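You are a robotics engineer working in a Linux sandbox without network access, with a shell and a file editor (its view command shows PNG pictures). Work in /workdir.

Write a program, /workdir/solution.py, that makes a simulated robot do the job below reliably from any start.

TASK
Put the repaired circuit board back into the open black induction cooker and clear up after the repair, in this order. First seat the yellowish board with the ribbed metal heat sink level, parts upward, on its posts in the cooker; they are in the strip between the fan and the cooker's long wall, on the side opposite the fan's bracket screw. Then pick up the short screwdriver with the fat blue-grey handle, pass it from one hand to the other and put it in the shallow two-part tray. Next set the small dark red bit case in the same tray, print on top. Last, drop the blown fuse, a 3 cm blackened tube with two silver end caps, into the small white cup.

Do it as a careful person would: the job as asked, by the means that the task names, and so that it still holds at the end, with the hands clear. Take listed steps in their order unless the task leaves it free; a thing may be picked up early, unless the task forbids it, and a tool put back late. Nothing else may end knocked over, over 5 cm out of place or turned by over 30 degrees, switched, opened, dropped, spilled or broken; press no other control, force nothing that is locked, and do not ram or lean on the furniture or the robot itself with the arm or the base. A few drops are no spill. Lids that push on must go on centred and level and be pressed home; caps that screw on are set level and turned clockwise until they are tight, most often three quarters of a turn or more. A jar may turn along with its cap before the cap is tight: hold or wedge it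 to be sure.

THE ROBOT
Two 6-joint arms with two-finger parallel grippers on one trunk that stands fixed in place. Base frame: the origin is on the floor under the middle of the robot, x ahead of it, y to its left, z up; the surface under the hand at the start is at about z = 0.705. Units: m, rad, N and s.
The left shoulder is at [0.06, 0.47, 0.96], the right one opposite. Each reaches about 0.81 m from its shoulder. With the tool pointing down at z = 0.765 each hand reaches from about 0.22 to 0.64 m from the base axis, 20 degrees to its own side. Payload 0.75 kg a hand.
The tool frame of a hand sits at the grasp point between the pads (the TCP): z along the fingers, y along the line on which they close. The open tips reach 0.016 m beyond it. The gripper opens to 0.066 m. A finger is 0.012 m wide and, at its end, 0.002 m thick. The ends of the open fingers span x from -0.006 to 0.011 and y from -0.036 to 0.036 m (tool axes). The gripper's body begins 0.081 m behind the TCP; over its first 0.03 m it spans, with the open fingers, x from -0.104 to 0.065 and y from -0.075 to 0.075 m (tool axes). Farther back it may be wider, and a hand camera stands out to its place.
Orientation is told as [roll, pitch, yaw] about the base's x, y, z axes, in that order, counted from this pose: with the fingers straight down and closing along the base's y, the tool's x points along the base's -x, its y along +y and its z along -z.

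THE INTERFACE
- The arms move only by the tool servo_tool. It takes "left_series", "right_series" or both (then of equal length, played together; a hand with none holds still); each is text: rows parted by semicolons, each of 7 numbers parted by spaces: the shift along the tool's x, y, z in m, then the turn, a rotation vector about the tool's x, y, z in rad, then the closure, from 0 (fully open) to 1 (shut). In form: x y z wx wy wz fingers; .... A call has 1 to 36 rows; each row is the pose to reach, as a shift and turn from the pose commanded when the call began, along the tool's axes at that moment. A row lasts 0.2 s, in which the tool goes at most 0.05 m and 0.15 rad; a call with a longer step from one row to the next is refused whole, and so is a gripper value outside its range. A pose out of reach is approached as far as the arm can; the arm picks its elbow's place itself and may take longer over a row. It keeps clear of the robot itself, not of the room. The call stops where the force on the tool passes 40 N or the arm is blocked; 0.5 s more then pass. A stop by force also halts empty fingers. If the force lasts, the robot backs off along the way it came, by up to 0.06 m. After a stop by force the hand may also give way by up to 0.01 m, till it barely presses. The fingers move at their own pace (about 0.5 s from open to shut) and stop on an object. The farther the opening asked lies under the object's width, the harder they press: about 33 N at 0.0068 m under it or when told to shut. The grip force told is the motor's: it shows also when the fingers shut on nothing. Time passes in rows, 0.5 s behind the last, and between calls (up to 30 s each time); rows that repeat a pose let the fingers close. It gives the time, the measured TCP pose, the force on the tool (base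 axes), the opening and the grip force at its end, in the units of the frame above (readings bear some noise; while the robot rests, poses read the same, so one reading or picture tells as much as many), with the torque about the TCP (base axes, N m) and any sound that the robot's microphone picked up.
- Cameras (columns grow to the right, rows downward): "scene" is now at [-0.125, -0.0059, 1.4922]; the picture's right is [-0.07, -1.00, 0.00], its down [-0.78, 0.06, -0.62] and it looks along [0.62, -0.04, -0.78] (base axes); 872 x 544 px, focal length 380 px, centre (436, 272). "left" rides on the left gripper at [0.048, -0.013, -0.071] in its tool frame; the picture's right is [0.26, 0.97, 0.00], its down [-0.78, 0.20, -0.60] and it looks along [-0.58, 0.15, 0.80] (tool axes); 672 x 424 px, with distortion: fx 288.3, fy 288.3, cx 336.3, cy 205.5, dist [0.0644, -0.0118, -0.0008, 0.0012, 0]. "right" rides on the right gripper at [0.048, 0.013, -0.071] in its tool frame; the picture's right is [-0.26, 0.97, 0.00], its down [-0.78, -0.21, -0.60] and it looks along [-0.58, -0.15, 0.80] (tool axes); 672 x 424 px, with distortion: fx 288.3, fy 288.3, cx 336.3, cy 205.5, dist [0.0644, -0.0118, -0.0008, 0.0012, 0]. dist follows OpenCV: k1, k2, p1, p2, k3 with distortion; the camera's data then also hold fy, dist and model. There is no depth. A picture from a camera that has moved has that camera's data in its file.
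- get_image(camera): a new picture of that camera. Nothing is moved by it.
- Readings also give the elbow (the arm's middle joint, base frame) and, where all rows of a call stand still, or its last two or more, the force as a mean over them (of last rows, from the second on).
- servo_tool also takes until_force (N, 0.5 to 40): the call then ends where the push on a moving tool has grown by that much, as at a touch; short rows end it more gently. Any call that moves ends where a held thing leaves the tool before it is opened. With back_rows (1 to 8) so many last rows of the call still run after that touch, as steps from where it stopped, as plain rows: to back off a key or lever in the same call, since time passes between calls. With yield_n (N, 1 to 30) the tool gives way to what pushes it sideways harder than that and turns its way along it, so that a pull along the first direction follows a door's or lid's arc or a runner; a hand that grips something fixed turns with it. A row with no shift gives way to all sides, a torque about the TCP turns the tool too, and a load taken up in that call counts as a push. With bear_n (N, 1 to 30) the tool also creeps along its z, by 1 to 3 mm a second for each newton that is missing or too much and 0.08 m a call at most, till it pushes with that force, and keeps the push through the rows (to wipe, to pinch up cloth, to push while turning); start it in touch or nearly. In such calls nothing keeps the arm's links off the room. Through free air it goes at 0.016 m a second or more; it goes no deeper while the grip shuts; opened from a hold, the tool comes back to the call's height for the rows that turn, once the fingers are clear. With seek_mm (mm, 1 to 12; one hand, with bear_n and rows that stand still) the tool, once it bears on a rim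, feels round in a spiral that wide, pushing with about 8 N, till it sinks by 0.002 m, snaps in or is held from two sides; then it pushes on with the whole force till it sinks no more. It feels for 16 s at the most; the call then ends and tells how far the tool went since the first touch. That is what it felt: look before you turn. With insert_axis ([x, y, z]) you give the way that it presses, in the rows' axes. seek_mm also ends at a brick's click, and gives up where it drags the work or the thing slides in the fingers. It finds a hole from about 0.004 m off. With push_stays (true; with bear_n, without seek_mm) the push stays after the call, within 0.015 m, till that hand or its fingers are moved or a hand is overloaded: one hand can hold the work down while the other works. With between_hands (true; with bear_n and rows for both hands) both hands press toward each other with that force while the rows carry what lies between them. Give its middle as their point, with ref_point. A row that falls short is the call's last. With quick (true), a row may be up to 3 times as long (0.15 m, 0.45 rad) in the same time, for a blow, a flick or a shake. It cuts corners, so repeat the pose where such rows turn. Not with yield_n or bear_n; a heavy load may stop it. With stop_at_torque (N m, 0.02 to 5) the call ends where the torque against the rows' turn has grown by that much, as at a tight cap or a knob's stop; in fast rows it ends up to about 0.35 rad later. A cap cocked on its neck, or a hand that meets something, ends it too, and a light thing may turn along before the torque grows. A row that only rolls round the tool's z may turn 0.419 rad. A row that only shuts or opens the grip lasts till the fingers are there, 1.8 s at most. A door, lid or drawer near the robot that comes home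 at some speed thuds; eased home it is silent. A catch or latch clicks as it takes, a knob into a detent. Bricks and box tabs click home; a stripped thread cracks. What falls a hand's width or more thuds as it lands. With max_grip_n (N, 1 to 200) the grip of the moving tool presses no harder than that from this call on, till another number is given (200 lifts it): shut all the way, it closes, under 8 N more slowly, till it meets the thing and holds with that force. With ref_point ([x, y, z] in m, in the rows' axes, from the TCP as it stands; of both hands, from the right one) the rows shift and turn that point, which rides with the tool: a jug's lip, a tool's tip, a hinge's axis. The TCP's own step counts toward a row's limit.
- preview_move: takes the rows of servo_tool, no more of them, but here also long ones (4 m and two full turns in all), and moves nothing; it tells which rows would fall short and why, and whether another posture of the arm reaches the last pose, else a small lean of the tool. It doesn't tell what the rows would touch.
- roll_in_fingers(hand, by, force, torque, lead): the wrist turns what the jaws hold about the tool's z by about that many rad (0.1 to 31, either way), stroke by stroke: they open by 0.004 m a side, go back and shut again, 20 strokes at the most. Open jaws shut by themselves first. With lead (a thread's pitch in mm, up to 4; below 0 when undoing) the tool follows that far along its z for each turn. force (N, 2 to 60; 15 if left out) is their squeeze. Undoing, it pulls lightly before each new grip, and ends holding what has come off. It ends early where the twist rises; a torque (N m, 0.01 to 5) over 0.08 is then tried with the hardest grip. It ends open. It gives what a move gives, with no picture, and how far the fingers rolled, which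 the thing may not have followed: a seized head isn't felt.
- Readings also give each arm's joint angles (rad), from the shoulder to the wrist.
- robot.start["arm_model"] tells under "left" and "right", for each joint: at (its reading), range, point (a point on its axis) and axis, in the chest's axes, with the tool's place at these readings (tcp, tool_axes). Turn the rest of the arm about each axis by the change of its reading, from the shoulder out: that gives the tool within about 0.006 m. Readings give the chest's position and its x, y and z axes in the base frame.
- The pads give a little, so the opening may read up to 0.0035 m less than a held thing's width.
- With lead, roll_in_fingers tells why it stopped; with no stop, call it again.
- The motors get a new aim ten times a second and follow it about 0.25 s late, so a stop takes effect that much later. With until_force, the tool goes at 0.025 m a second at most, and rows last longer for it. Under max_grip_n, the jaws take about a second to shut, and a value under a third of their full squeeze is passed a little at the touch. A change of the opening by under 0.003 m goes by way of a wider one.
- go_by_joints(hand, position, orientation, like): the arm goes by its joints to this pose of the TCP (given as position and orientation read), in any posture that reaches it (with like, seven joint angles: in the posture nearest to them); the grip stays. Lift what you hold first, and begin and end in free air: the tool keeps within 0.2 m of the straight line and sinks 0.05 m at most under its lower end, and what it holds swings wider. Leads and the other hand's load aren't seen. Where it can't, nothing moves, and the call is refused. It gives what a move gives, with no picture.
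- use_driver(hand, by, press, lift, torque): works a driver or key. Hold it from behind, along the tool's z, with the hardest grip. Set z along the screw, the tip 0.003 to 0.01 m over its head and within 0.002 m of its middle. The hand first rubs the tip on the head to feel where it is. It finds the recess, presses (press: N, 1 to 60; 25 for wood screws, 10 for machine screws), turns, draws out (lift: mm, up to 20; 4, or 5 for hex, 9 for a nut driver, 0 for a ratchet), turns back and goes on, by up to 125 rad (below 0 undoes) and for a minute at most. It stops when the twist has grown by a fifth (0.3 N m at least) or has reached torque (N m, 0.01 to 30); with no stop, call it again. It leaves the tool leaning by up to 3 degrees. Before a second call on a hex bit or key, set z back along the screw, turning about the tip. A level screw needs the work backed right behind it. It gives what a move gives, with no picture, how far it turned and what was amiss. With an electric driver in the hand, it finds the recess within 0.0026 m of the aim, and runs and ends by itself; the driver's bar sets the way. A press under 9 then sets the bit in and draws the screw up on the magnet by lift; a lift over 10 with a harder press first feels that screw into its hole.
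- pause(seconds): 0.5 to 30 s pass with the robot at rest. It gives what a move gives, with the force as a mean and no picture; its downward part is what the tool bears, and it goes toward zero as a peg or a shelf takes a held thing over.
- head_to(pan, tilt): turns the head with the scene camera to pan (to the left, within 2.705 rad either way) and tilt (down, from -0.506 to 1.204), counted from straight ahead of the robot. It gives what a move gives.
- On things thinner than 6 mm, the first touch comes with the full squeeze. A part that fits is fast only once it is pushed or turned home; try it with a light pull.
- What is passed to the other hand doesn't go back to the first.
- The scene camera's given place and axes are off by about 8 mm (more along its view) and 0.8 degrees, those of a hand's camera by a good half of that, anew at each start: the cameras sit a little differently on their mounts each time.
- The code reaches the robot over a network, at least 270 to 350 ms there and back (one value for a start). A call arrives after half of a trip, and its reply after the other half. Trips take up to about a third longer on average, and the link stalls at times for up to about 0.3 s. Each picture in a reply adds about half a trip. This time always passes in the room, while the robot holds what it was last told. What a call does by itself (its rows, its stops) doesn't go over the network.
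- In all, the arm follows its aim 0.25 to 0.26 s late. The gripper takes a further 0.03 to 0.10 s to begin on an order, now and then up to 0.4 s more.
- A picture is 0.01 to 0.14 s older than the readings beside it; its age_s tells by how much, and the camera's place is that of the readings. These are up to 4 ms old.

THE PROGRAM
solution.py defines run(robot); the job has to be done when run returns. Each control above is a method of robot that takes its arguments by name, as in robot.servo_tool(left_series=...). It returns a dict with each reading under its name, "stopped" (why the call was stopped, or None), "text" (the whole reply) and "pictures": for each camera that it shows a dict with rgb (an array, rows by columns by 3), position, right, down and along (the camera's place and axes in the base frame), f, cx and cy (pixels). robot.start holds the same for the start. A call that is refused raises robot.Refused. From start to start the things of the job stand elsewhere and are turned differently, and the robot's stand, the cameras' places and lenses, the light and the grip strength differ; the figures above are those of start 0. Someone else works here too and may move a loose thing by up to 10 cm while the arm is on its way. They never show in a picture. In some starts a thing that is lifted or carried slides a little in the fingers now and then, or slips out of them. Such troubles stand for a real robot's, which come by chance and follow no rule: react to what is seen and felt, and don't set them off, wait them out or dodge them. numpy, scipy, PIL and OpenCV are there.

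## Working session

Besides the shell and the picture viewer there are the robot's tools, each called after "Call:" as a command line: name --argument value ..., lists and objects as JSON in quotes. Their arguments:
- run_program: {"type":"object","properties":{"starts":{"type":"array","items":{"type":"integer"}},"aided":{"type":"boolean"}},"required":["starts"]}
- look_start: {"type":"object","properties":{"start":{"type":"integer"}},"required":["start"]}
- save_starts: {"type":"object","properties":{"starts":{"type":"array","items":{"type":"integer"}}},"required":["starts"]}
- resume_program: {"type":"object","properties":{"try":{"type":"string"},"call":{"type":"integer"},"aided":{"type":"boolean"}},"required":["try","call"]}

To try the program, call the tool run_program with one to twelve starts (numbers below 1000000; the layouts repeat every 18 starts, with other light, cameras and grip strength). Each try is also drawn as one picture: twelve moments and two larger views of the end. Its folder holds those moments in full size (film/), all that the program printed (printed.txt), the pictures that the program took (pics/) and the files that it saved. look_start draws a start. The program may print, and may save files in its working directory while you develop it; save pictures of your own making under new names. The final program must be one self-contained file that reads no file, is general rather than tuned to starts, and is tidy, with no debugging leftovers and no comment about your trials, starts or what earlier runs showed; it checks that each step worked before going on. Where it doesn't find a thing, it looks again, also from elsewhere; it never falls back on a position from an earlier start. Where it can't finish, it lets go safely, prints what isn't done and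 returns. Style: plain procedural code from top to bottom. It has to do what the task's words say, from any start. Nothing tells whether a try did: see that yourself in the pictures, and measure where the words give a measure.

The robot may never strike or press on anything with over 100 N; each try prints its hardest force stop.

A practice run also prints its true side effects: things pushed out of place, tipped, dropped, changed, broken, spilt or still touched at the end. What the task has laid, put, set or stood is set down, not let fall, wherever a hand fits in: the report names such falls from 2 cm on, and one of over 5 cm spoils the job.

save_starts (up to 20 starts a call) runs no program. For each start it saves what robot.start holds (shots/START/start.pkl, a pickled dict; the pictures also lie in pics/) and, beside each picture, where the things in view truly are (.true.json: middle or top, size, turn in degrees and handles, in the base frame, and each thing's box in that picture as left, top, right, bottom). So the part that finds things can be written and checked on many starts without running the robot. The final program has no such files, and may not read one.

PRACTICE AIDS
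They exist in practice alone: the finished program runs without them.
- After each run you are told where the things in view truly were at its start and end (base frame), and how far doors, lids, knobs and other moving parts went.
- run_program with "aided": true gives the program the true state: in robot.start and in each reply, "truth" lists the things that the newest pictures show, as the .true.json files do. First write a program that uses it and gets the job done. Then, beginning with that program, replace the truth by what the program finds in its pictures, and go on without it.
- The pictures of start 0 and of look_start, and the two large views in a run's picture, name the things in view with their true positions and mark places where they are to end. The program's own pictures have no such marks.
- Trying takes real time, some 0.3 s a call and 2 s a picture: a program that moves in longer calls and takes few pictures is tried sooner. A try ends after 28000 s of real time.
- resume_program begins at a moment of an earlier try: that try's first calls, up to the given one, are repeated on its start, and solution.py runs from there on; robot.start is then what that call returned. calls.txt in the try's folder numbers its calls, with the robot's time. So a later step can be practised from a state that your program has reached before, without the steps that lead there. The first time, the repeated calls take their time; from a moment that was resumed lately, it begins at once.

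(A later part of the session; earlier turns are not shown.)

```bash
cd /workdir; ls; ls src dev; wc -l src/*; cat dev/mk.sh; cat dev/full.py; cat dev/fault.py
```

```text
dev
pics
runs
shots
solution.py
src
src_old
start0
dev:
L.pkl
a1.py
a2.py
a3.py
a4.py
a5.py
a6.py
b1.py
base.py
c1.py
c2.py
c3.py
c4.py
c5.py
c6.py
cal_start0.pkl
cal_start29.pkl
cal_start4.pkl
cal_start49.pkl
cal_start8.pkl
d1.txt
d2.txt
dry.py
e1.py
e2.py
e3.py
e4.py
ed.py
exp1.py
exp2.py
f1.py
f2.py
f3.py
f4.py
f5.py
f6.py
f7.py
f8.py
f9.py
fault.py
feat.pkl
ff.py
fits.pkl
full.py
g0.py
g1.py
g2.py
g3.py
g4.py
g5.py
g6.py
g7.py
h1.py
hook.py
l1.py
l2.py
ld.py
m0.png
m1.png
m1.py
map0.pkl
map1.pkl
mk.sh
mont.py
names.py
p1.py
p2.py
p3.py
plan1.py
plan2.py
pnp.py
pnp_start0.pkl
pnp_start29.pkl
pnp_start4.pkl
pnp_start49.pkl
pnp_start8.pkl
rep.py
s2.py
s3.py
sfm.pkl
sfm.py
sfm2.py
show.py
src_015
t1.py
t10.py
t2.py
t20.py
t21.py
t3.py
t4.py
t5.py
t6.py
t7.py
t8.py
t9.py
tab.py
tools.py
tour_solution.py
u1.pkl
u1.py
u2.py
u3.py
u4.py
u5.py
v.png
v1.png
v2.png

src:
a_base.py
b_poses.py
c_calib.py
d_find.py
e_look.py
f_hold.py
g_steps.py
h_run.py
  352 src/a_base.py
  161 src/b_poses.py
  106 src/c_calib.py
  268 src/d_find.py
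  113 src/e_look.py
  242 src/f_hold.py
  212 src/g_steps.py
   53 src/h_run.py
 1507 total
#!/bin/bash
cd /workdir; cat src/[a-y]_*.py dev/hook.py $1 > solution.py; python -c "import ast;ast.parse(open('/workdir/solution.py').read())"
_run, _see, _take_hold, _tray_place, _confirm, _judge, _calibrate, _feel, _contents, _find_cooker = run, see_through, take_hold, tray_place, confirm, judge, calibrate, feel_board, shows_contents, find_cooker
T0 = _time.time()
def see_through(job, step, name):
    print('== %s v%d t%.0f real %.0fs cpu %.0f' % (step.__name__, len(DEV.views), DEV.t, _time.time() - T0, _time.process_time()))
    ok = _see(job, step, name)
    if not ok: _print('NOT DONE', name)
    return ok
def take_hold(job, arm, thing, grip, resting):
    try: _take_hold(job, arm, thing, grip, resting)
    finally: print(' hold', arm.name[0], thing.name, 'v%d open %.1f lean %.2f' % (len(DEV.views), arm.opening * 1e3, tilt_of(where(arm) @ DOWN)))
def tray_place(job, arm, thing, grips):
    W = _tray_place(job, arm, thing, grips); p, g = W; DEV.notes.append(('place', thing.name, job.tray_room, p, g, len(DEV.views)))
    print(' place', thing.name, '%.0f %.0f %.0f yaw %.0f roll %.2f pitch %.2f lean %.2f' % (*p[:3, 3] * 1e3, np.degrees(heading(p[:3, 0])), np.arcsin(p[2, 1]), np.arcsin(p[2, 0]), tilt_of(g @ DOWN))); return W
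def judge(*a):
    r = _judge(*a); DEV.scores = getattr(DEV, 'scores', [])[-8:] + [r[0]]; return r
def confirm(job, arm, thing):
    before = job.last_seen[thing.name]; ok = _confirm(job, arm, thing); now = job.last_seen[thing.name]
    print(' confirm', thing.name, 'v%d %.2f' % (len(DEV.views) - 1, max(DEV.scores[-2:])), versus(thing, before), '->', versus(thing, now), '' if ok else 'FAILED'); return ok
def calibrate(job, view, least_score=6):
    n = _calibrate(job, view, least_score); DEV.marks = getattr(DEV, 'marks', []) + [n]; return n
def feel_board(job, arm):
    before = arm.load.pose; _feel(job, arm)
    print(' feel v%d %.2f' % (len(DEV.views) - 1, max(DEV.scores[-6:])), mm(step_to(before, arm.load.pose)))
def shows_contents(view, cup):
    r = _contents(view, cup); print(' contents v%d' % view.n, r); return r
def find_cooker(job):
    c = _find_cooker(job); t = true_cooker()
    print(' cooker', mm(step_to(t, c)), 'lamp', ((job.lamp - t[:3, 3] - [0.2024, -0.305, 0.266]) * 1e3).round()); return c
def run(robot):
    DEV.loud = 1
    try: _run(robot); take_view(DEV.job)
    except Exception:
        import traceback; print(traceback.format_exc()); _print('CRASH', traceback.format_exc()[-300:])
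    finally: keep(); print('marks', ''.join(map(str, getattr(DEV, 'marks', []))), 't%.0f real %.0fs cpu %.0f' % (DEV.t, _time.time() - T0, _time.process_time()))
# ---- fault injection
F = Record(rng=None, slip={}, fake={}, rows={})
_run2, _send, _find, _lay = run, send, find, lay_in_tray
def run(robot):
    F.rng = np.random.default_rng(int(abs(robot.start['left_position'][0]) * 1e4 + abs(robot.start['right_position'][1]) * 1e8) + SEED)
    spans = {('board', ''): (12, 45), ('screwdriver', 'left'): (30, 75), ('screwdriver', 'right'): (2, 30), ('bit case', ''): (6, 28), ('fuse', ''): (6, 28)}
    for k, (a, b) in spans.items():
        if F.rng.random() < P_SLIP[k[0]]: F.slip[k] = F.rng.integers(a, b)
    for n in ('board', 'screwdriver', 'bit case', 'fuse', 'cup', 'tray'):
        if F.rng.random() < P_FAKE:
            a = F.rng.uniform(0, 6.3); F.fake[n] = F.rng.uniform(0.01, 0.1) * np.array([np.cos(a), np.sin(a), 0])
    print('faults', {k[0][:3] + k[1][:1]: int(v) for k, v in F.slip.items()}, {k: (v[:2] * 1e3).round().tolist() for k, v in F.fake.items()})
    _run2(robot)
def send(job, arm, poses, **options):
    if arm.load and not options:
        n = arm.load.thing.name; k = (n, arm.name if n == 'screwdriver' else '')
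        if k in F.slip:
            if len(poses) > F.slip[k]:
                i = F.slip.pop(k); _send(job, arm, poses[:i + 1]); c = arm.closure
                print('SLIP', k, 'v%d' % len(DEV.views), (where(arm) @ arm.load.pose)[:3, 3].round(3))
                arm.closure = float(np.clip(1 - (arm.opening + 0.007) / FULL_OPENING, 0, 1)); _send(job, arm, [arm.command] * 3)
                arm.closure = c; _send(job, arm, [arm.command] * 6); return 'still held'
            F.slip[k] -= len(poses)
    return _send(job, arm, poses, **options)
def fake(job, n):
    if n in F.fake: job.last_seen[n] = shift(*F.fake.pop(n)) @ job.last_seen[n]; print('FAKE', n, 'v%d' % len(DEV.views))
def find(job, arm, thing):
    _find(job, arm, thing)
    if thing is not TRAY: fake(job, thing.name)
    return job.last_seen[thing.name]
def lay_in_tray(job, arm):
    if arm.load.thing is CASE or F.rng.random() < 0.5: fake(job, 'tray')
    _lay(job, arm)
```

```bash
cd /workdir; cat src/a_base.py src/b_poses.py
```

```text
"""Seat the circuit board in the cooker, then put away screwdriver, bit case and fuse.

The arms' readings are some degrees off, so each arm first calibrates itself on the
cooker's brass screw bosses. Things are found by matching simple solid models to the
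pictures. Poses are 4 x 4 matrices in the base frame; units are m, rad and N.
"""
from contextlib import suppress
from itertools import product
from types import SimpleNamespace as Record

import cv2
import numpy as np
from numpy.linalg import inv, norm
from scipy.optimize import least_squares
from scipy.spatial import ConvexHull
from scipy.spatial.transform import Rotation


class Trouble(Exception):
    """A step cannot be carried on as planned."""


class Setback(Trouble):
    """A thing has been moved, missed or lost; its step is taken up again."""


class OutOfReach(Setback):
    """No pose of the arm serves the purpose."""


# ---------------------------------------------------------------- geometry

def twist(six):
    """Pose from a shift and a rotation vector."""
    pose = np.eye(4)
    pose[:3, 3] = six[:3]
    pose[:3, :3] = cv2.Rodrigues(np.array(six[3:], float))[0]
    return pose


def shift(x, y, z):
    return twist([x, y, z, 0, 0, 0])


def turn(x=0.0, y=0.0, z=0.0):
    return twist([0, 0, 0, x, y, z])


def step_to(start, end):
    """Shift and rotation vector from one pose to another, in the axes of the first."""
    change = inv(start) @ end
    return np.r_[change[:3, 3], Rotation.from_matrix(change[:3, :3]).as_rotvec()]


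def carry(pose, points):
    return np.asarray(points, float) @ pose[:3, :3].T + pose[:3, 3]


def placed(pose, position):
    """The same axes at another position."""
    return shift(*(position - pose[:3, 3])) @ pose


def raised(pose, height):
    return shift(0, 0, height) @ pose


def heading(direction):
    return np.arctan2(direction[1], direction[0])


def tilt_of(pose):
    return np.arccos(np.clip(pose[2, 2], -1, 1))


def angle_between(one, two):
    return np.arctan2(norm(np.cross(one, two)), one @ two)


def box(xs, ys, zs):
    """Corners of a box or rectangle, given in mm."""
    return np.array(list(product(xs, ys, zs)), float) / 1000


def solid(corners, margin):
    """Bounding planes of a convex body, grown by a margin."""
    planes = np.unique(ConvexHull(corners).equations.round(6), axis=0)
    return planes - [0, 0, 0, margin]


def block_gap(frame, blocks, points):
    """How far points are from blocks (x from, x to, y from, y to, top; mm in a frame). Negative inside."""
    x, y, z = np.moveaxis(carry(inv(frame), points), -1, 0)[..., None]
    x_from, x_to, y_from, y_to, top = np.transpose(blocks) / 1000
    beyond = np.stack([np.maximum(x_from - x, x - x_to), np.maximum(y_from - y, y - y_to), z - top])
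    return (norm(np.maximum(beyond, 0), axis=0) + np.minimum(beyond.max(0), 0)).min(-1)


def hidden(points, eye, planes):
    """Which points lie in or behind a convex body, as seen from the eye."""
    at_point = points @ planes[:, :3].T + planes[:, 3]
    rise = planes[:, :3] @ eye + planes[:, 3] - at_point
    crossing = -at_point / np.where(rise == 0, 1e-12, rise)
    enter = np.where(rise < 0, crossing, 0).max(-1)
    leave = np.where(rise >= 0, crossing, 1).min(-1)
    return np.maximum(enter, 0) < np.minimum(leave, 1)


# ---------------------------------------------------------------- the arms

TABLE_HEIGHT, BOSS_HEIGHT = 0.705, 0.735
SIDES = {"left": 1, "right": -1}
DOWN = turn(y=np.pi)
FULL_OPENING = 0.066
TIP = 0.016
UPPER_ARM, FOREARM, HAND = np.array([0.06, 0, 0.3]), 0.3, 0.2
JOINT_LOW = np.array([-3.0, -1.7, 0.62, -2.9, 0.2, -2.9])
JOINT_HIGH = np.array([3.0, 1.21, 2.9, 2.9, 2.1, 2.9])
# Friction lets each joint rest this far to either side of its mean sag.
JOINT_PLAY = np.array([2.5, 17, 7, 2.5, 4, 2]) / 1000
JOINT_SAG = np.array([0, 8, -2, -3, 2, 3]) / 1000
# Likely size of an arm's errors: joint zeros, camera shift and turn, shoulder place.
ARM_ERROR = np.r_[15, 15, 15, 50, 50, 25, [4] * 3, [9] * 3, [8] * 3] / 1000
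FINGER = [np.r_[box([-4.5, 7.5], [0.5, 2.5], [16]), box([-19, 22], [1, 19], [-40])],
          box([-26, 26], [1, 26], [-39, -66])]
GRIPPER_BODY = box([-104, 65], [-75, 75], [-66, -150])


def tool_pose(arm, q):
    """Where the tool of a faultless arm is at these joint angles."""
    elbow = shift(*arm.shoulder) @ turn(z=q[0]) @ turn(y=q[1]) @ shift(*UPPER_ARM)
    wrist = elbow @ turn(y=q[2]) @ shift(0, 0, FOREARM) @ turn(z=q[3]) @ turn(y=q[4])
    return wrist @ twist([0, 0, HAND, 0, 0, q[5]])


def joint_angles(arm, pose):
    """The inverse of tool_pose; the elbow comes out straight where the pose is too far."""
    wrist = pose[:3, 3] - HAND * pose[:3, 2] - arm.shoulder
    span, upper = norm(wrist), norm(UPPER_ARM)
    crank = np.arctan2(UPPER_ARM[0], UPPER_ARM[2])
    at_shoulder = np.arccos(np.clip((span**2 + upper**2 - FOREARM**2) / (2 * span * upper), -1, 1))
    at_elbow = np.arccos(np.clip((span**2 - upper**2 - FOREARM**2) / (2 * upper * FOREARM), -1, 1))
    q = [heading(wrist), np.arccos(wrist[2] / span) - at_shoulder - crank, at_elbow + crank]
    rest = inv(turn(z=q[0]) @ turn(y=q[1] + q[2])) @ pose
    return np.r_[q, heading(rest[:3, 2]), tilt_of(rest), np.arctan2(rest[2, 1], -rest[2, 0])]


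def true_pose(arm, q, error=None):
    """Where the tool really is when the joints read q."""
    error = arm.error if error is None else error
    return shift(*error[12:]) @ tool_pose(arm, q + error[:6])


def joints_for(arm, pose):
    """What the joints read when the tool really is at this pose."""
    return joint_angles(arm, shift(*-arm.error[12:]) @ pose) - arm.error[:6]


def where(arm):
    return true_pose(arm, arm.q)


def read_pose(reading, hand):
    roll, pitch, yaw = reading[hand + "_orientation"]
    return shift(*reading[hand + "_position"]) @ turn(z=yaw) @ turn(y=pitch) @ turn(x=roll) @ DOWN


def camera_pose(picture):
    pose = shift(*picture["position"])
    pose[:3, :3] = np.transpose([picture["right"], picture["down"], picture["along"]])
    return pose


def take_reading(job, reading):
    for hand, arm in job.arms.items():
        arm.q = joint_angles(arm, read_pose(reading, hand))
        arm.opening = reading[hand + "_opening"]
        if reading["stopped"]:
            arm.command = read_pose(reading, hand)


def set_up(robot):
    """The record of all that is known; cooker and lamp have rough places until they are found."""
    job = Record(robot=robot, arms={}, cooker=shift(0.45, 0.05, BOSS_HEIGHT), lamp=np.array([2.0, 0, 2.0]),
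                 last_seen={}, scores={}, tried=[], fallen=None, seated=False, passed=False)
    for hand, side in SIDES.items():
        pose = read_pose(robot.start, hand)
        job.arms[hand] = Record(
            name=hand, side=side, shoulder=np.array([0.06, 0.47 * side, 0.96]),
            mount=inv(pose) @ camera_pose(robot.start["pictures"][hand]),
            error=np.zeros(len(ARM_ERROR)), command=pose, sag=JOINT_SAG.copy(), closure=0.0, load=None)
    take_reading(job, robot.start)
    return job


def other(job, arm):
    return job.arms["right" if arm.name == "left" else "left"]


# ---------------------------------------------------------------- moving

def check_loads(job):
    for arm in job.arms.values():
        if arm.load and arm.opening < arm.load.least_opening:
            thing, (x, y, z) = arm.load.thing, (where(arm) @ arm.load.pose)[:3, 3]
            job.last_seen[thing.name] = shift(x, y, thing.level)
            job.fallen, arm.load = thing if z > TABLE_HEIGHT + 0.045 else None, None
            raise Setback(f"the {thing.name} slipped out of the {arm.name} hand")


def send(job, arm, poses, **options):
    """Command the poses one after another. Returns why the arm stopped, or None."""
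    rows = []
    for start, end in zip([arm.command] + poses, poses):
        step = step_to(start, end)
        parts = int(max(norm(step[:3]) / 0.045, norm(step[3:]) / 0.14)) + 1
        rows += [start @ twist(step * (k + 1) / parts) for k in range(parts)]
    for first in range(0, len(rows), 36):
        batch = rows[first:first + 36]
        text = ";".join(" ".join(f"{v:.5f}" for v in [*step_to(arm.command, row), arm.closure])
                        for row in batch)
        reading = job.robot.servo_tool(**{arm.name + "_series": text}, **options)
        arm.command = batch[-1]
        take_reading(job, reading)
        check_loads(job)
        if reading["stopped"]:
            return reading["stopped"]
    return None


def follow(job, arm, path, free=True):
    """Lead the joints along a path, each command running ahead by the joint's friction."""
    start, poses = arm.q, []
    last, command = start, joint_angles(arm, arm.command)
    for q in path:
        way = np.sign(q - last) * (abs(q - last) > 0.0012)
        command = np.where(way == 0, command, q - arm.sag + way * JOINT_PLAY)
        last = np.where(way == 0, last, q)
        poses.append(tool_pose(arm, command))
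    stopped = send(job, arm, poses)
    if free and not stopped:
        lag = arm.q - command
        slid = (arm.q - start) * way > 0.004
        sag = np.where(slid, lag + way * JOINT_PLAY, np.clip(arm.sag, lag - JOINT_PLAY, lag + JOINT_PLAY))
        arm.sag = np.clip(arm.sag + 0.6 * (sag - arm.sag), JOINT_SAG - 0.025, JOINT_SAG + 0.025)
    return stopped


def path_to(arm, goal, pace):
    """Joint angles for each row of a straight move; pace is the tool's way in one row."""
    start = where(arm)
    step = step_to(start, goal)
    rows = int(max(norm(step[:3]), abs(joints_for(arm, goal) - arm.q).max() / 5) / pace) + 1
    return [joints_for(arm, start @ twist(step * (k + 1) / rows)) for k in range(rows)]


def arrived(arm, goal, within):
    miss = step_to(where(arm), goal)
    return norm(miss[:3]) < within and norm(miss[3:]) < 0.008 + 4 * within


def move(job, arm, goal, within=0.006, pace=0.022):
    """Bring the tool straight to the goal, and correct until it is close enough."""
    stops = 0
    for _ in range(6):
        stops += bool(follow(job, arm, path_to(arm, goal, pace)))
        if stops > 2:
            raise Setback(f"the {arm.name} arm was stopped on its way")
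        if arrived(arm, goal, within):
            return


def set_fingers(job, arm, opening, force=200):
    arm.closure = float(np.clip(1 - opening / FULL_OPENING, 0, 1))
    send(job, arm, [arm.command] * 5, max_grip_n=force)


def touch_down(job, arm, goal):
    """A short slow move that may end in touch, and so is not corrected."""
    follow(job, arm, path_to(arm, goal, 0.003), free=False)


# ---------------------------------------------------------------- pictures

def hand_solids(pose, opening, with_body):
    parts = [(part + [0, opening / 2, 0]) * [1, side, 1] for part in FINGER for side in (1, -1)]
    return [solid(carry(pose, part), 0.002) for part in parts + [GRIPPER_BODY] * with_body]


def take_view(job, arm=None, of_load=False):
    """A picture from a hand's camera, or from the scene camera, of what is held or else past it."""
    name = arm.name if arm else "scene"
    picture = job.robot.get_image(camera=name)["pictures"][name]
    view = Record(arm=arm, image=np.float32(picture["rgb"]), pose=camera_pose(picture),
                  focal=np.array([picture["f"], picture.get("fy", picture["f"])]),
                  centre=np.array([picture["cx"], picture["cy"]]),
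                  distortion=picture.get("dist", np.zeros(5)),
                  hands=[(each, each.q, each.opening) for each in job.arms.values()],
                  loads=[solid(carry(where(each) @ each.load.pose, each.load.thing.points), 0.003)
                         for each in job.arms.values() if each.load and not of_load])
    if arm:
        view.q = joint_angles(arm, view.pose @ inv(arm.mount))
    aim_view(view)
    return view


def eye_pose(arm, q, error=None):
    error = arm.error if error is None else error
    return true_pose(arm, q, error) @ twist(error[6:12]) @ arm.mount


def aim_view(view):
    """Give a view its calibrated pose and the hands that stand in its way."""
    if view.arm:
        view.pose = eye_pose(view.arm, view.q)
    view.blockers = view.loads + [part for arm, q, opening in view.hands
                                  for part in hand_solids(true_pose(arm, q), opening, arm is not view.arm)]


def to_pixels(view, local):
    """Pixels of points given in the camera's axes."""
    k1, k2, p1, p2 = view.distortion[:4]
    flat = np.clip(local[..., :2] / np.maximum(local[..., 2:], 1e-4), -1.7, 1.7)
    x, y = flat[..., 0], flat[..., 1]
    r = x * x + y * y
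    radial = 1 + k1 * r + k2 * r * r
    bent = np.stack([x * radial + 2 * p1 * x * y + p2 * (r + 2 * x * x),
                     y * radial + 2 * p2 * x * y + p1 * (r + 2 * y * y)], -1)
    return bent * view.focal + view.centre


def project(view, points):
    return to_pixels(view, carry(inv(view.pose), points))


def visible(view, points):
    pixels = project(view, points)
    seen = ((pixels > 3) & (pixels < np.array(view.image.shape[1::-1]) - 4)).all(-1)
    for planes in view.blockers:
        seen[seen] = ~hidden(points[seen], view.pose[:3, 3], planes)
    return seen


def sample(image, pixels):
    return cv2.remap(image, np.float32(pixels), None, cv2.INTER_LINEAR, borderMode=cv2.BORDER_REPLICATE)


def plane_grid(pose, half, cell):
    """A square of points in the x-y plane of a pose; columns run along x, rows along y."""
    ticks = np.arange(-round(half / cell), round(half / cell) + 1) * cell
    x, y = np.meshgrid(ticks, ticks)
    return carry(pose, np.dstack([x, y, 0 * x]))


# ---------------------------------------------------------------- choosing poses

# Balls (x, y, z, radius in the tool's axes) that cover the hand behind its fingers.
HAND_BALLS = np.array([[-85, 0, -108, 32], [0, 55, -100, 28], [0, -55, -100, 28], [45, 0, -88, 24],
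                       [0, 0, -145, 48], [0, 0, -200, 45]]) / 1000
# The lamp's shade hangs askew; its place is the middle of its rim.
SHADE_RADIUS, SHADE_TILT = 0.095, turn(x=0.31)
# How high things stand on the bench, as blocks in the cooker's frame: the work area, the cooker, the strip
# behind it, the clutter at both sides, and the boxes stacked at the back.
SKYLINE = [(-999, 999, -999, 999, -7), (-145, 145, -188, 188, 6), (145, 999, -150, 999, 20),
           (-999, 999, 210, 999, 50), (-999, 999, -999, -375, 14), (120, 999, -999, -390, 45),
           (235, 999, -150, 999, 92), (235, 999, 135, 999, 115), (0, 999, 280, 999, 145)]
LOOSE_BOARD = (-145, 160, -230, 60, 37)
# Lines of sight in the tool's axes: between open fingers, and beside what the left hand holds.
BETWEEN_FINGERS, BESIDE_LOAD = np.array([-0.40, 0, 0.92]), np.array([-0.15, 0.55, 0.82])


def hand_axes(yaw, forward=0.0, sideways=0.0):
    """Fingers down, turned by yaw, then leaning ahead and to the robot's right."""
    return turn(x=-sideways, y=-forward) @ turn(z=yaw) @ DOWN


def finger_points(opening):
    """Points along the edges of the fingers' ends, in the tool's axes."""
    edges = np.linspace(FINGER[0][:4], FINGER[0][4:], 15)[:11].reshape(-1, 3) + [0, opening / 2, 0]
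    return np.r_[edges, edges * [1, -1, 1]]


def hand_gap(job, pose):
    return (block_gap(job.cooker, SKYLINE, carry(pose, HAND_BALLS[:, :3])) - HAND_BALLS[:, 3]).min()


def tip_gap(job, arm, pose):
    """How far the fingers and what they hold would be from the bench."""
    points = finger_points(arm.opening)[::3]
    if arm.load:
        points = np.r_[points, carry(arm.load.pose, arm.load.thing.points[::3])]
    return block_gap(job.cooker, SKYLINE + [LOOSE_BOARD] * (not job.seated), carry(pose, points)).min()


def lamp_gap(job, pose):
    """How far the hand would be from the lamp's shade, or from getting behind it."""
    x, y, z = carry(inv(shift(*job.lamp) @ SHADE_TILT) @ pose, HAND_BALLS[:, :3]).T
    beside = np.maximum(np.hypot(np.minimum(x, 0), y) - SHADE_RADIUS, 0)
    return (np.hypot(beside, np.minimum(z, 0)) - HAND_BALLS[:, 3]).min()


def hands_apart(one, two):
    """The gap between two hands behind their fingers."""
    apart = norm(carry(one, HAND_BALLS[:, :3])[:, None] - carry(two, HAND_BALLS[:, :3]), axis=2)
    return (apart - HAND_BALLS[:, 3] - HAND_BALLS[:, 3:]).min()


def feasible(job, arm, pose, margin=0.012):
    """Whether the arm can take this pose with its hand clear of bench and lamp."""
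    q = joints_for(arm, pose)
    return ((JOINT_LOW < q) & (q < JOINT_HIGH)).all() and hand_gap(job, pose) > margin and lamp_gap(job, pose) > 0.025


def strain(arm, pose):
    """Grows toward the shoulder's stop, and as the elbow straightens, where friction reads as a large force."""
    q = joints_for(arm, pose)
    return 30 * max(q[1] - 1.14, 0)**2 + 5 * max(1.05 - q[2], 0)**2


def route(job, arm, goal):
    """Joint angles along the flattest arc that keeps hand and load clear of bench, lamp and other hand."""
    direct = [true_pose(arm, q) for q in np.linspace(arm.q, joints_for(arm, goal), 17)]
    bulge = np.sin(np.linspace(0, np.pi, 17)).round(6)**0.6
    other_hand = where(other(job, arm))
    least, best = np.inf, None
    for back, up in sorted(product([0, 0.025, 0.06, 0.1, 0.15, 0.22], [0, 0.01, 0.025, 0.05, 0.08, 0.12]), key=sum):
        cost, path = back + up, []
        if cost > least:
            break
        for pose, share in zip(direct, bulge):
            path.append(np.clip(joints_for(arm, shift(-back * share, 0, up * share) @ pose), JOINT_LOW, JOINT_HIGH))
            pose = true_pose(arm, path[-1])
            gaps = np.array([tip_gap(job, arm, pose) - (0.018 if arm.load else 0.028), hand_gap(job, pose) - 0.025,
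                             lamp_gap(job, pose) - 0.035, hands_apart(pose, other_hand) - 0.035])
            cost += 300 * (np.minimum(gaps, 0)**2).sum() + 0.2 * max(0.9 - path[-1][2], 0)**2
        if cost < least:
            least, best = cost, np.array(path)
    places = np.array([true_pose(arm, q)[:3, 3] for q in best])
    ways = np.maximum(norm(np.diff(places, axis=0), axis=1), abs(np.diff(best, axis=0)).max(1) / 5)
    rows = np.r_[0, np.cumsum(ways)] / 0.024
    ticks = np.linspace(0, rows[-1], int(rows[-1]) + 2)[1:]
    return np.transpose([np.interp(ticks, rows, angles) for angles in best.T])


def travel(job, arm, goal, within=0.02):
    """Go to a pose through free air."""
    for _ in range(4):
        if not follow(job, arm, route(job, arm, goal)) or arrived(arm, goal, 0.02):
            break
    else:
        raise Setback(f"the {arm.name} arm was stopped on its way")
    if not arrived(arm, goal, within):
        move(job, arm, goal, within)


def park(job, arm):
    goal = shift(0.25, 0.34 * arm.side, 0.96) @ DOWN
    if not arrived(arm, goal, 0.05):
        travel(job, arm, goal, within=0.03)


def look_pose(arm, target, axes, distance):
    """The pose with these axes from which the camera sees the target past fingers and load."""
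    sight = BESIDE_LOAD * [1, arm.side, 1] if arm.load else BETWEEN_FINGERS
    return placed(axes, target - carry(axes, arm.mount[:3, 3] + distance * sight))


def look_at(job, arm, target, distance, yaw, earlier=None, steep=False):
    """Take a picture of a point from near this yaw: from another side than an earlier view, or steeply from above."""
    choices = np.array(list(product(np.arange(-8, 9) * 0.3, np.arange(-1, 7) * 0.15, np.arange(-4, 5) * 0.15,
                                    [0, 0.03, 0.07])))
    costs = choices**2 @ [0.1, 1, 1, 50]
    least, best = np.inf, None
    for k in np.argsort(costs, kind="stable"):
        if costs[k] > least:
            break
        swing, forward, sideways, further = choices[k]
        pose = look_pose(arm, target, hand_axes(yaw + swing, forward, sideways), distance + further)
        if (feasible(job, arm, pose, margin=0.04) and tip_gap(job, arm, pose) > 0.035
                and hands_apart(pose, where(other(job, arm))) > 0.05):
            cost, ray = costs[k] + strain(arm, pose), (pose @ arm.mount)[:3, 3] - target
            if earlier:
                cost += 1.5 * max(0.4 - angle_between(ray, earlier.pose[:3, 3] - target), 0)
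            if steep:
                cost += 10 * max(angle_between(ray, np.array([0, 0, 1])) - 0.2, 0)
            if cost < least:
                least, best = cost, pose
    if best is None:
        raise OutOfReach(f"the {arm.name} hand cannot look there")
    travel(job, arm, best)
    return take_view(job, arm)


def drawn_in(arm, pose):
    """The pose, moved toward the shoulder where it is too far."""
    wrist = pose[:3, 3] - HAND * pose[:3, 2] - arm.shoulder
    excess = max(norm(wrist) - 0.56, 0)
    return shift(*(-excess * wrist[:2] / norm(wrist[:2])), 0) @ pose


# Calibration looks of the left hand (mirrored for the right one):
# x and y of the point on the cooker, then yaw, lean ahead and lean sideways.
SURVEY = [(-0.1, 0.1, -1.5, 0.1, -0.1), (0.05, -0.1, -2.2, 0.4, -0.5), (-0.1, -0.05, -1.5, 0.3, 0.3),
          (-0.05, 0.15, -0.7, 0.1, 0.4), (-0.05, 0.1, -0.1, 0.5, -0.1), (0.05, -0.05, 0.5, 0.0, 0.5),
          (-0.05, -0.05, 0.8, -0.2, 0.6)]


def survey_poses(job, arm):
    for x, y, yaw, forward, sideways in SURVEY:
        axes = hand_axes(yaw * arm.side, forward, sideways * arm.side)
        pose = drawn_in(arm, look_pose(arm, job.cooker[:3, 3] + [x, y * arm.side, 0], axes, 0.26))
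        if feasible(job, arm, pose, margin=0.04) and tip_gap(job, arm, pose) > 0.035:
            yield pose
```

```bash
cd /workdir; cat src/c_calib.py src/d_find.py
```

```text
# ---------------------------------------------------------------- calibration

# The cooker's frame lies in the middle of its screw bosses, level with their tops.
# Its y runs along the long walls, away from the fan; the board's posts are toward +x.
# Bright round marks in the cooker: seven bosses and the fan's label.
MARKS = np.array([[120.8, 168.8, 0], [121.8, 21.3, 0], [121.4, -170.1, 0], [-121.4, -166.7, 0],
                  [-123.7, 10.6, 0], [-120.8, 168.0, 0], [-7.1, 164.7, 0], [-24.2, -66.7, -1.9]]) / 1000
# How each looks: its radius, then its brightness in quarters of that from the middle out.
MARK_LOOKS = [(0.0064, [0, 1, 0.85, 0.55, 0])] * 7 + [(0.013, [0.9, 0.9, 1, 1, 0])]
COOKER_ERROR = np.array([0.015, 0.012, 0.025])


def unpack(job, state):
    """The cooker's pose and both arms' errors, from unknowns counted in their likely sizes."""
    x, y, yaw = state[:3] * COOKER_ERROR
    errors = dict(zip(SIDES, state[3:].reshape(2, -1) * ARM_ERROR))
    return job.rough_cooker @ twist([x, y, 0, 0, 0, yaw]), errors


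def mark_pixels(job, state, view, marks):
    cooker, errors = unpack(job, state)
    eye = eye_pose(view.arm, view.q, errors[view.arm.name])
    return to_pixels(view, carry(inv(eye) @ cooker, MARKS[marks])).ravel()


def round_spots(view, centre, radius, shades, reach):
    """Pixels near a point that show a level round mark, each with how well it fits."""
    cell = radius / 8
    grid = plane_grid(shift(*centre), reach + 11 * cell, cell)
    patch = sample(np.sqrt(view.image.mean(2)), project(view, grid))
    quarters = norm(plane_grid(np.eye(4), 10 * cell, cell), axis=2) / radius * 4
    blur = 0.9 * norm(view.pose[:3, 3] - centre) / view.focal[0] / cell
    pattern = cv2.GaussianBlur(np.float32(np.interp(quarters - 0.5, range(5), shades)), (0, 0), blur)
    fit = cv2.matchTemplate(patch, pattern, cv2.TM_CCOEFF_NORMED)
    peaks = (fit == cv2.dilate(fit, np.ones((11, 11)))) & (fit > 0.65)
    spots = []
    for row, column in np.argwhere(peaks[1:-1, 1:-1]) + 1:
        lines = fit[row, column - 1:column + 2], fit[row - 1:row + 2, column]
        offset = [(a - c) / (2 * min(a - 2 * b + c, -1e-6)) for a, b, c in lines]
        spot = grid[row + 10, column + 10] + np.r_[offset, 0] * cell
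        sight = view.pose[:3, 3] - spot
        if sight[2] > 0.45 * norm(sight) and visible(view, plane_grid(shift(*spot), radius, radius)).all():
            spots.append((project(view, spot), fit[row, column]))
    return spots


def match_marks(job, view):
    """The likeliest pairing of the cooker's marks with spots in the picture."""
    marks = np.arange(len(MARKS))
    expected = mark_pixels(job, job.state, view, marks)
    slopes = np.transpose([mark_pixels(job, job.state + 0.01 * unit, view, marks) - expected
                           for unit in np.eye(len(job.state))]) / 0.01
    spread = slopes @ job.doubt @ slopes.T
    spread += np.diag(0.8 + 0.003 * np.diag(spread))
    guesses = [(0.0, [], expected, spread)]
    for mark, centre in zip(marks, carry(job.cooker, MARKS)):
        rows = slice(2 * mark, 2 * mark + 2)
        stray = 3.5 * np.sqrt(np.trace(spread[rows, rows]))
        if norm(expected[rows] - view.centre) > 400 + min(stray, 100):
            continue
        reach = min(stray * norm(centre - view.pose[:3, 3]) / view.focal[0], 0.12)
        spots = round_spots(view, centre, *MARK_LOOKS[mark], reach)
        for score, pairs, mean, cov in list(guesses):
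            weight = inv(cov[rows, rows])
            gain = cov[:, rows] @ weight
            for pixel, fit in spots:
                miss = pixel - mean[rows]
                merit = 7 + 14 * (fit - 0.8) + (np.log(np.linalg.det(weight)) - miss @ weight @ miss) / 2
                if miss @ weight @ miss < 16:
                    guesses.append((score + merit, pairs + [(mark, pixel)], mean + gain @ miss,
                                    cov - gain @ cov[rows]))
        guesses = sorted(guesses, key=lambda guess: -guess[0])[:300]
    return guesses[0][:2]


def calibrate(job, view, least_score=6):
    """Refit the cooker's pose and the arms' errors with the marks that this view shows."""
    aim_view(view)
    score, pairs = match_marks(job, view)
    if score < least_score:
        return 0
    job.sightings[id(view)] = (view, [mark for mark, _ in pairs], np.ravel([pixel for _, pixel in pairs]))

    def misfit(state):
        misses = np.concatenate([mark_pixels(job, state, seen, marks) - pixels
                                 for seen, marks, pixels in job.sightings.values()]) / 0.4
        return np.r_[misses / (1 + (misses / 3)**2)**0.25, state]

    fit = least_squares(misfit, job.state, method="lm", xtol=1e-4, ftol=1e-5)
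    job.state, job.doubt = fit.x, inv(fit.jac.T @ fit.jac)
    job.cooker, errors = unpack(job, job.state)
    for hand, arm in job.arms.items():
        arm.error = errors[hand]
    aim_view(view)
    return len(pairs)


def begin_calibration(job, cooker):
    job.cooker = job.rough_cooker = cooker
    job.state = np.zeros(len(COOKER_ERROR) + 2 * len(ARM_ERROR))
    job.doubt = np.eye(len(job.state))
    job.sightings = {}
    for arm in job.arms.values():
        arm.error = 0 * ARM_ERROR


# ---------------------------------------------------------------- what things look like

def lathe(*rings, axis=2):
    """Points of a round body from (place on the axis, radius) pairs in mm."""
    angles = np.arange(20) * np.pi / 10
    points = [[radius * np.cos(a), radius * np.sin(a), place] for place, radius in rings for a in angles]
    return np.roll(points, axis - 2, axis=1) / 1000


def model(name, symmetry, level, parts, patches=(), wobble=(0.005, 0.005), sure=0.42):
    """A thing made of convex parts (points, colour) and of patches that have no sharp outline.

    Flat parts are markings on the others. Symmetry is how often it looks alike in a turn, 0 if
    round. Level is the usual height of its origin over the bench, wobble its likely tilt about x and y,
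    sure the score from which on it counts as found.
    """
    shapes, colours = zip(*parts, *patches)
    points = np.concatenate(shapes)
    return Record(name=name, symmetry=symmetry, shapes=shapes, colours=colours, sharp=len(parts), points=points,
                  level=TABLE_HEIGHT + level, wobble=wobble, sure=sure, radius=norm(points, axis=1).max())


TAN, DARK, PALE, BLUE, GREY_BLUE = (180, 150, 98), (46, 50, 52), (175, 170, 152), (25, 91, 140), (50, 66, 78)
WHITE, SHADED, STEEL, CAPACITOR = (210, 205, 185), (155, 152, 135), (140, 143, 140), (66, 66, 62)

COOKER = model("cooker", 1, 0.03,
               [(box([-141, 141], [-184, 184], [-30, 4]), (55, 55, 55)),
                (lathe((-2, 14)) + MARKS[7] * [1, 1, 0], WHITE)])
LAMP = model("lamp", 0, 0.296,
             [(carry(SHADE_TILT, lathe((0, 90), (30, 87), (60, 74), (85, 56), (95, 45))), BLUE),
              (carry(SHADE_TILT, lathe((115, 40), (148, 39), (160, 28))), BLUE)], wobble=(0.03, 0.03))
BOARD = model("board", 1, 0.04,
              [(box([-85, 85], [-41, 41], [-1.6, 0]), (170, 145, 75)),
               (box([13, 83], [-5, 39], [0, 24.6]), (130, 128, 118)),
               (box([14.5, 40.7], [-39.5, -8.3], [0, 24]), CAPACITOR),
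               (box([57.5, 81.8], [-39.4, -10.1], [0, 24]), CAPACITOR),
               (box([-79.7, -40.6], [-33.5, -10.2], [0, 23.6]), CAPACITOR)],
              [(lathe((0, 14), (11, 14)) + [-0.002, -0.025, 0], (100, 60, 25))], wobble=(0.05, 0.05))
SCREWDRIVER = model("screwdriver", 1, 0.012,
                    [(lathe((-44, 7), (-39.5, 9.8), (-30, 10.2), (-15, 10), (8, 7.8), (14, 5.5), axis=0), GREY_BLUE),
                     (lathe((14, 3.8), (30, 3.6), axis=0), (42, 46, 47)),
                     (lathe((30, 2.5), (39, 2.3), (44, 1), axis=0), STEEL)], wobble=(0.001, 0.06))
FUSE = model("fuse", 2, 0.01,
             [(lathe((-9, 2.8), (9, 2.8), axis=0), (54, 54, 48)),
              *[(np.r_[box([9, 15.5], [-2.6, 2.6], [1]), box([9, 15.5], [-1, 1], [3])] * [end, 1, 1], STEEL)
                for end in (1, -1)]], wobble=(0.001, 0.3), sure=0.5)
CASE = model("bit case", 2, 0.016,
             [(np.r_[box([-29.5, 29.5], [-14.5, 14.5], [-13, -3]), box([-28, 28], [-13, 13], [-15.8, -0.2])],
               (90, 45, 48))],
             [(box([-15, 15], [-3.5, 3.5], [0]), (160, 130, 128))], wobble=(0.02, 0.15))
TRAY = model("tray", 2, 0.022,
             [(box([-74.5, 74.5], [-49.5, 49.5], [-22, 0]), SHADED), (box([-75, 75], [-50, 50], [0]), WHITE),
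              *[(box([1.2, 72.7], [-47.7, 47.7], [0]) * [side, 1, 1], SHADED) for side in (1, -1)]],
             [(box([12, 62], [-36, 36], [-8]) * [side, 1, 1], WHITE) for side in (1, -1)])
CUP = model("cup", 0, 0.05,
            [(lathe((-50, 23), (0, 29.8)), (120, 125, 118)), (lathe((0, 30.2)), WHITE),
             (lathe((0, 28)), (130, 138, 130))])


# ---------------------------------------------------------------- finding things

OPPONENTS = np.float32([[0.6, 1.5, 0.8], [0.6, 0, -1.6], [0.6, -1.5, 0.8]])
TONE_WEIGHTS = np.float32([0.5, 1.6, 2.5])
# How much an offset in brightness, or in a hue, counts against a match.
TONE_OFFSETS = [0.03, 0.25, 0.1]


def tones(colours):
    """Brightness and two hues, to which light and colour cast only add a constant."""
    return np.log(np.float32(colours) + 18) @ OPPONENTS * TONE_WEIGHTS


def palette(thing, ground):
    """The colours of the ground and of the thing's parts; bare steel mirrors a pale ground."""
    return np.array([ground] + [ground if (each, ground) == (STEEL, PALE) else each for each in thing.colours])


def painted(thing, eye, flatten, size):
    """A square picture of the parts' numbers, counted from 1; flatten says where a point falls."""
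    image = np.zeros((size, size), np.uint8)
    depths = [norm(shape - eye, axis=1).max() * np.ptp(shape, axis=0).all() for shape in thing.shapes]
    for k in np.argsort(np.negative(depths), kind="stable"):
        outline = cv2.convexHull(np.int32(flatten(thing.shapes[k]) * 16))
        cv2.fillConvexPoly(image, outline, int(k + 1), shift=4)
    return image


def shrunk(image):
    """A third of the size, with the middle kept."""
    return cv2.blur(np.float32(image), (5, 5))[::3, ::3]


def pattern_of(thing, yaw, eye, size, cell, ground):
    """The turned thing's tones as the eye sees them in the plane of its origin, and their weights."""
    def flatten(points):
        points = carry(turn(z=yaw), points)
        return 3 * size + 3 / cell * (eye + (points - eye) * eye[2] / (eye[2] - points[:, 2:]))[:, :2]

    parts = painted(thing, carry(turn(z=-yaw), eye), flatten, 6 * size + 1)
    around = cv2.dilate(parts, cv2.getStructuringElement(cv2.MORPH_ELLIPSE, (15, 15)))
    return tones(shrunk(palette(thing, ground)[parts])), shrunk(0.3 * (parts > 0) + 0.7 * (around > 0))


def search(thing, views, plane, reach, yaws, ground, cell):
    """Poses with their origin in this plane where the thing matches, best first, with scores up to 1."""
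    def summed(layer, kernel):
        return cv2.filter2D(layer, -1, kernel)[size:-size, size:-size]

    size, steps = int(1.35 * thing.radius / cell) + 4, round(reach / cell)
    grid = plane_grid(plane, (size + steps) * cell, cell / 3)
    shared, total, cover = np.zeros((3, len(yaws), 2 * steps + 1, 2 * steps + 1))
    for view in views:
        seen = np.float32(visible(view, grid[::3, ::3]))
        picture = tones(shrunk(sample(view.image, project(view, grid)))) * seen[..., None]
        layers = np.dstack([seen, picture, (picture**2).sum(2)])
        for k, yaw in enumerate(yaws):
            pattern, weight = pattern_of(thing, yaw, (inv(plane) @ view.pose)[:3, 3], size, cell, ground)
            mean = (pattern * weight[..., None]).sum((0, 1)) / weight.sum()
            pattern -= mean
            count, *sums, squares = np.moveaxis(summed(layers, weight), 2, 0)
            count = np.maximum(count, 1)
            cover[k] = np.maximum(cover[k], count / weight.sum())
            power = weight * (pattern**2).sum(2)
            total[k] += squares + 0.9 * summed(seen, power) + 0.1 * power.sum()
            for c, offset in enumerate(TONE_OFFSETS):
                shown = summed(seen, weight * pattern[..., c])
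                shared[k] += 2 * (summed(picture[..., c], weight * pattern[..., c]) - shown * sums[c] / count)
                total[k] += (offset * (sums[c] - shown - mean[c] * count)**2 - sums[c]**2 - shown**2) / count
    scores = shared / total * np.sqrt(cover)
    best = scores.max(0)
    peaks = sorted(np.argwhere(best == cv2.dilate(best, np.ones((9, 9)))), key=lambda at: -best[tuple(at)])
    return [(best[y, x], plane @ shift((x - steps) * cell, (y - steps) * cell, 0)
             @ turn(z=yaws[scores[:, y, x].argmax()])) for y, x in peaks[:4]]


def matches(thing, views, plane, reach, ground, swing=np.pi):
    """Search coarsely, then finely round the best places."""
    cell = np.clip(thing.radius / 16, 0.0016, 0.012)
    swing = min(swing, np.pi / thing.symmetry) if thing.symmetry else 0
    found = search(thing, views, plane, reach, np.linspace(-swing, swing, 2 * int(swing / 0.17) + 1), ground, cell)
    yaws = np.linspace(-0.12, 0.12, 7) if swing else [0]
    return [search(thing, views, pose, 2 * cell, yaws, ground, cell * 0.6)[0]
            for score, pose in found if score >= found[0][0] - 0.22]


def outline_of(thing, pose, view, ground):
    """Visible points of the parts' outlines, with their normals in the picture, colour steps and parts."""
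    def flatten(points):
        local = carry(to_camera, points)
        return 500 + 300 * np.clip(local[:, :2] / np.maximum(local[:, 2:], 0.005), -20, 20)

    to_camera = inv(view.pose) @ pose
    parts = painted(thing, inv(to_camera)[:3, 3], flatten, 1000)
    colours = palette(thing, ground) @ OPPONENTS
    found = []
    for k, shape in enumerate(thing.shapes[:thing.sharp], 1):
        ring = shape[cv2.convexHull(np.float32(flatten(shape)), returnPoints=False).ravel()]
        ring = np.r_[ring, ring[:1]]
        way = np.r_[0, np.cumsum(norm(np.diff(ring, axis=0), axis=1))]
        marks = np.arange(0, way[-1], max(thing.radius / 30, 0.001))
        points, ahead = [np.transpose([np.interp(marks + d, way, c, period=way[-1]) for c in ring.T])
                         for d in (0, 0.0001)]
        normals = (flatten(ahead) - flatten(points))[:, ::-1] * [1, -1]
        normals /= norm(normals, axis=1, keepdims=True) + 1e-9
        inside, outside = [parts[tuple(np.clip(flatten(points) + d * normals + 0.5, 0, 999).astype(int).T[::-1])]
                           for d in (-1.2, 2)]
        steps = colours[outside] - colours[k]
        good = (inside == k) & (norm(steps, axis=1) > 25) & visible(view, carry(pose, points))
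        found.append(np.c_[points, normals, steps, inside, abs(ahead - points).argmax(1)][good])
    found = np.concatenate(found)
    return Record(view=view, points=found[:, :3], normals=found[:, 3:5], steps=found[:, 5:8], parts=found[:, 8],
                  lengthwise=found[:, 9] == 0)


def add_edges(outline, pose, reach):
    """Give each point of an outline the pixel of the likeliest edge near it, and that edge's clearness."""
    view, normals, steps = outline.view, outline.normals[:, None], outline.steps
    offsets = np.arange(-2 * reach - 1, 2 * reach + 1.01, 0.25)
    lines = project(view, carry(pose, outline.points))[:, None] + normals * offsets[:, None]
    profile = sum(sample(view.image, lines + normals[..., ::-1] * [d, -d]) for d in (-1, 0, 1)) / 3 @ OPPONENTS
    rise = np.einsum("nsc,nc->ns", profile[:, 6:] - profile[:, :-6], steps) / (steps**2).sum(1, keepdims=True)
    peaks = (rise[:, 1:-1] >= rise[:, 2:]) & (rise[:, 1:-1] >= rise[:, :-2])
    clearness = np.clip(rise[:, 1:-1] * peaks, 0, 1)
    best = np.arange(len(lines)), (clearness * np.exp(-(offsets[4:-4] / reach)**2 / 2)).argmax(1)
    outline.pixels, outline.clearness = lines[:, 4:-4][best], np.clip(clearness[best] * 4 - 0.2, 0, 1)
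    return outline


def refine(thing, views, pose, leeway, ground, reaches=(4, 3, 2, 1.5, 1.5)):
    """Fit the thing's outlines to the edges; leeway is how far each of the pose's six numbers may be off.

    Returns a score up to 1, which is low where a part or a direction lacks its edges, and the pose.
    """
    def misses(change):
        moved = pose @ twist(change * leeway)
        return np.concatenate([((project(o.view, carry(moved, o.points)) - o.pixels) * o.normals).sum(1)
                               for o in outlines])

    def misfit(change):
        miss = misses(change)
        return np.r_[miss * np.sqrt(clearness / (1 + (3 * miss / reach)**2)**0.75), change]

    change, fitted = np.zeros(6), pose
    for reach in reaches:
        outlines = [outline_of(thing, fitted, view, ground) for view in views]
        outlines = [add_edges(outline, fitted, reach) for outline in outlines if len(outline.points)]
        if not outlines:
            return 0.0, pose
        clearness = np.concatenate([outline.clearness for outline in outlines])
        change = least_squares(misfit, change, method="lm", xtol=1e-3).x
        fitted = pose @ twist(change * leeway)
    hits, parts = clearness * (abs(misses(change)) < 1.3), np.concatenate([o.parts for o in outlines])
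    shares = [(hits[parts == k].sum() + 0.4) / ((parts == k).sum() + 2) for k in np.unique(parts)]
    lengthwise = np.concatenate([o.lengthwise for o in outlines])
    ways = [(hits[way].sum() + 0.8) / (way.sum() + 2) for way in (lengthwise, ~lengthwise)]
    return min(np.exp(np.mean(np.log(shares))) * len(hits) / (len(hits) + 10), *ways), fitted


def ground_at(job, thing, place):
    """The colour that a thing at this place is seen against."""
    if thing is not TRAY and in_tray(job, place):
        return PALE
    in_cooker = (abs(carry(inv(job.cooker), place)[:2]) < [0.14, 0.185]).all()
    return DARK if thing is LAMP or in_cooker and thing is not COOKER else TAN


def in_tray(job, place):
    tray = job.last_seen.get(TRAY.name)
    return tray is not None and (abs(carry(inv(tray), place)[:2]) < [0.072, 0.046]).all()


def fine_cell(thing):
    return max(thing.radius / 27, 0.0008)


def look_distance(thing):
    return 0.17 + 0.6 * thing.radius


def from_afar(view, thing, pose):
    """A close view, shrunk to the scale of an ordinary look."""
    scale = min(norm(pose[:3, 3] - view.pose[:3, 3]) / look_distance(thing), 1)
    image = cv2.resize(view.image, None, fx=scale, fy=scale, interpolation=cv2.INTER_AREA)
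    return Record(image=image, pose=view.pose, focal=view.focal * scale, centre=(view.centre + 0.5) * scale - 0.5,
                  distortion=view.distortion, blockers=view.blockers)


def judge(thing, views, start, leeway, ground):
    """Refine a pose and score it by both colours and edges."""
    views = [from_afar(view, thing, start) for view in views]
    edges, pose = refine(thing, views, start, np.array(leeway), ground)
    colours, _ = search(thing, views, pose, 0, [0], ground, fine_cell(thing))[0]
    return (colours + edges) / 2, pose


def fits_near(job, thing, views, plane, reach, swing=np.pi):
    """Scored poses of the thing near a place, best first."""
    leeway = [0.003, 0.003, 0.002, *thing.wobble, 0.05]
    starts, fits = [], []
    for ground in {ground_at(job, thing, place) for place in plane_grid(plane, reach, reach).reshape(-1, 3)}:
        starts += [(score, pose) for score, pose in matches(thing, views, plane, reach, ground, swing)
                   if reach < 0.05 or ground_at(job, thing, pose[:3, 3]) == ground]
    for _, start in sorted(starts, key=lambda found: -found[0]):
        if all(norm(start[:3, 3] - pose[:3, 3]) > 0.004 for _, pose in fits):
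            fits.append(judge(thing, views, start, leeway, ground_at(job, thing, start[:3, 3])))
    return sorted(fits, key=lambda fit: -fit[0]) or [(0.0, plane)]
```

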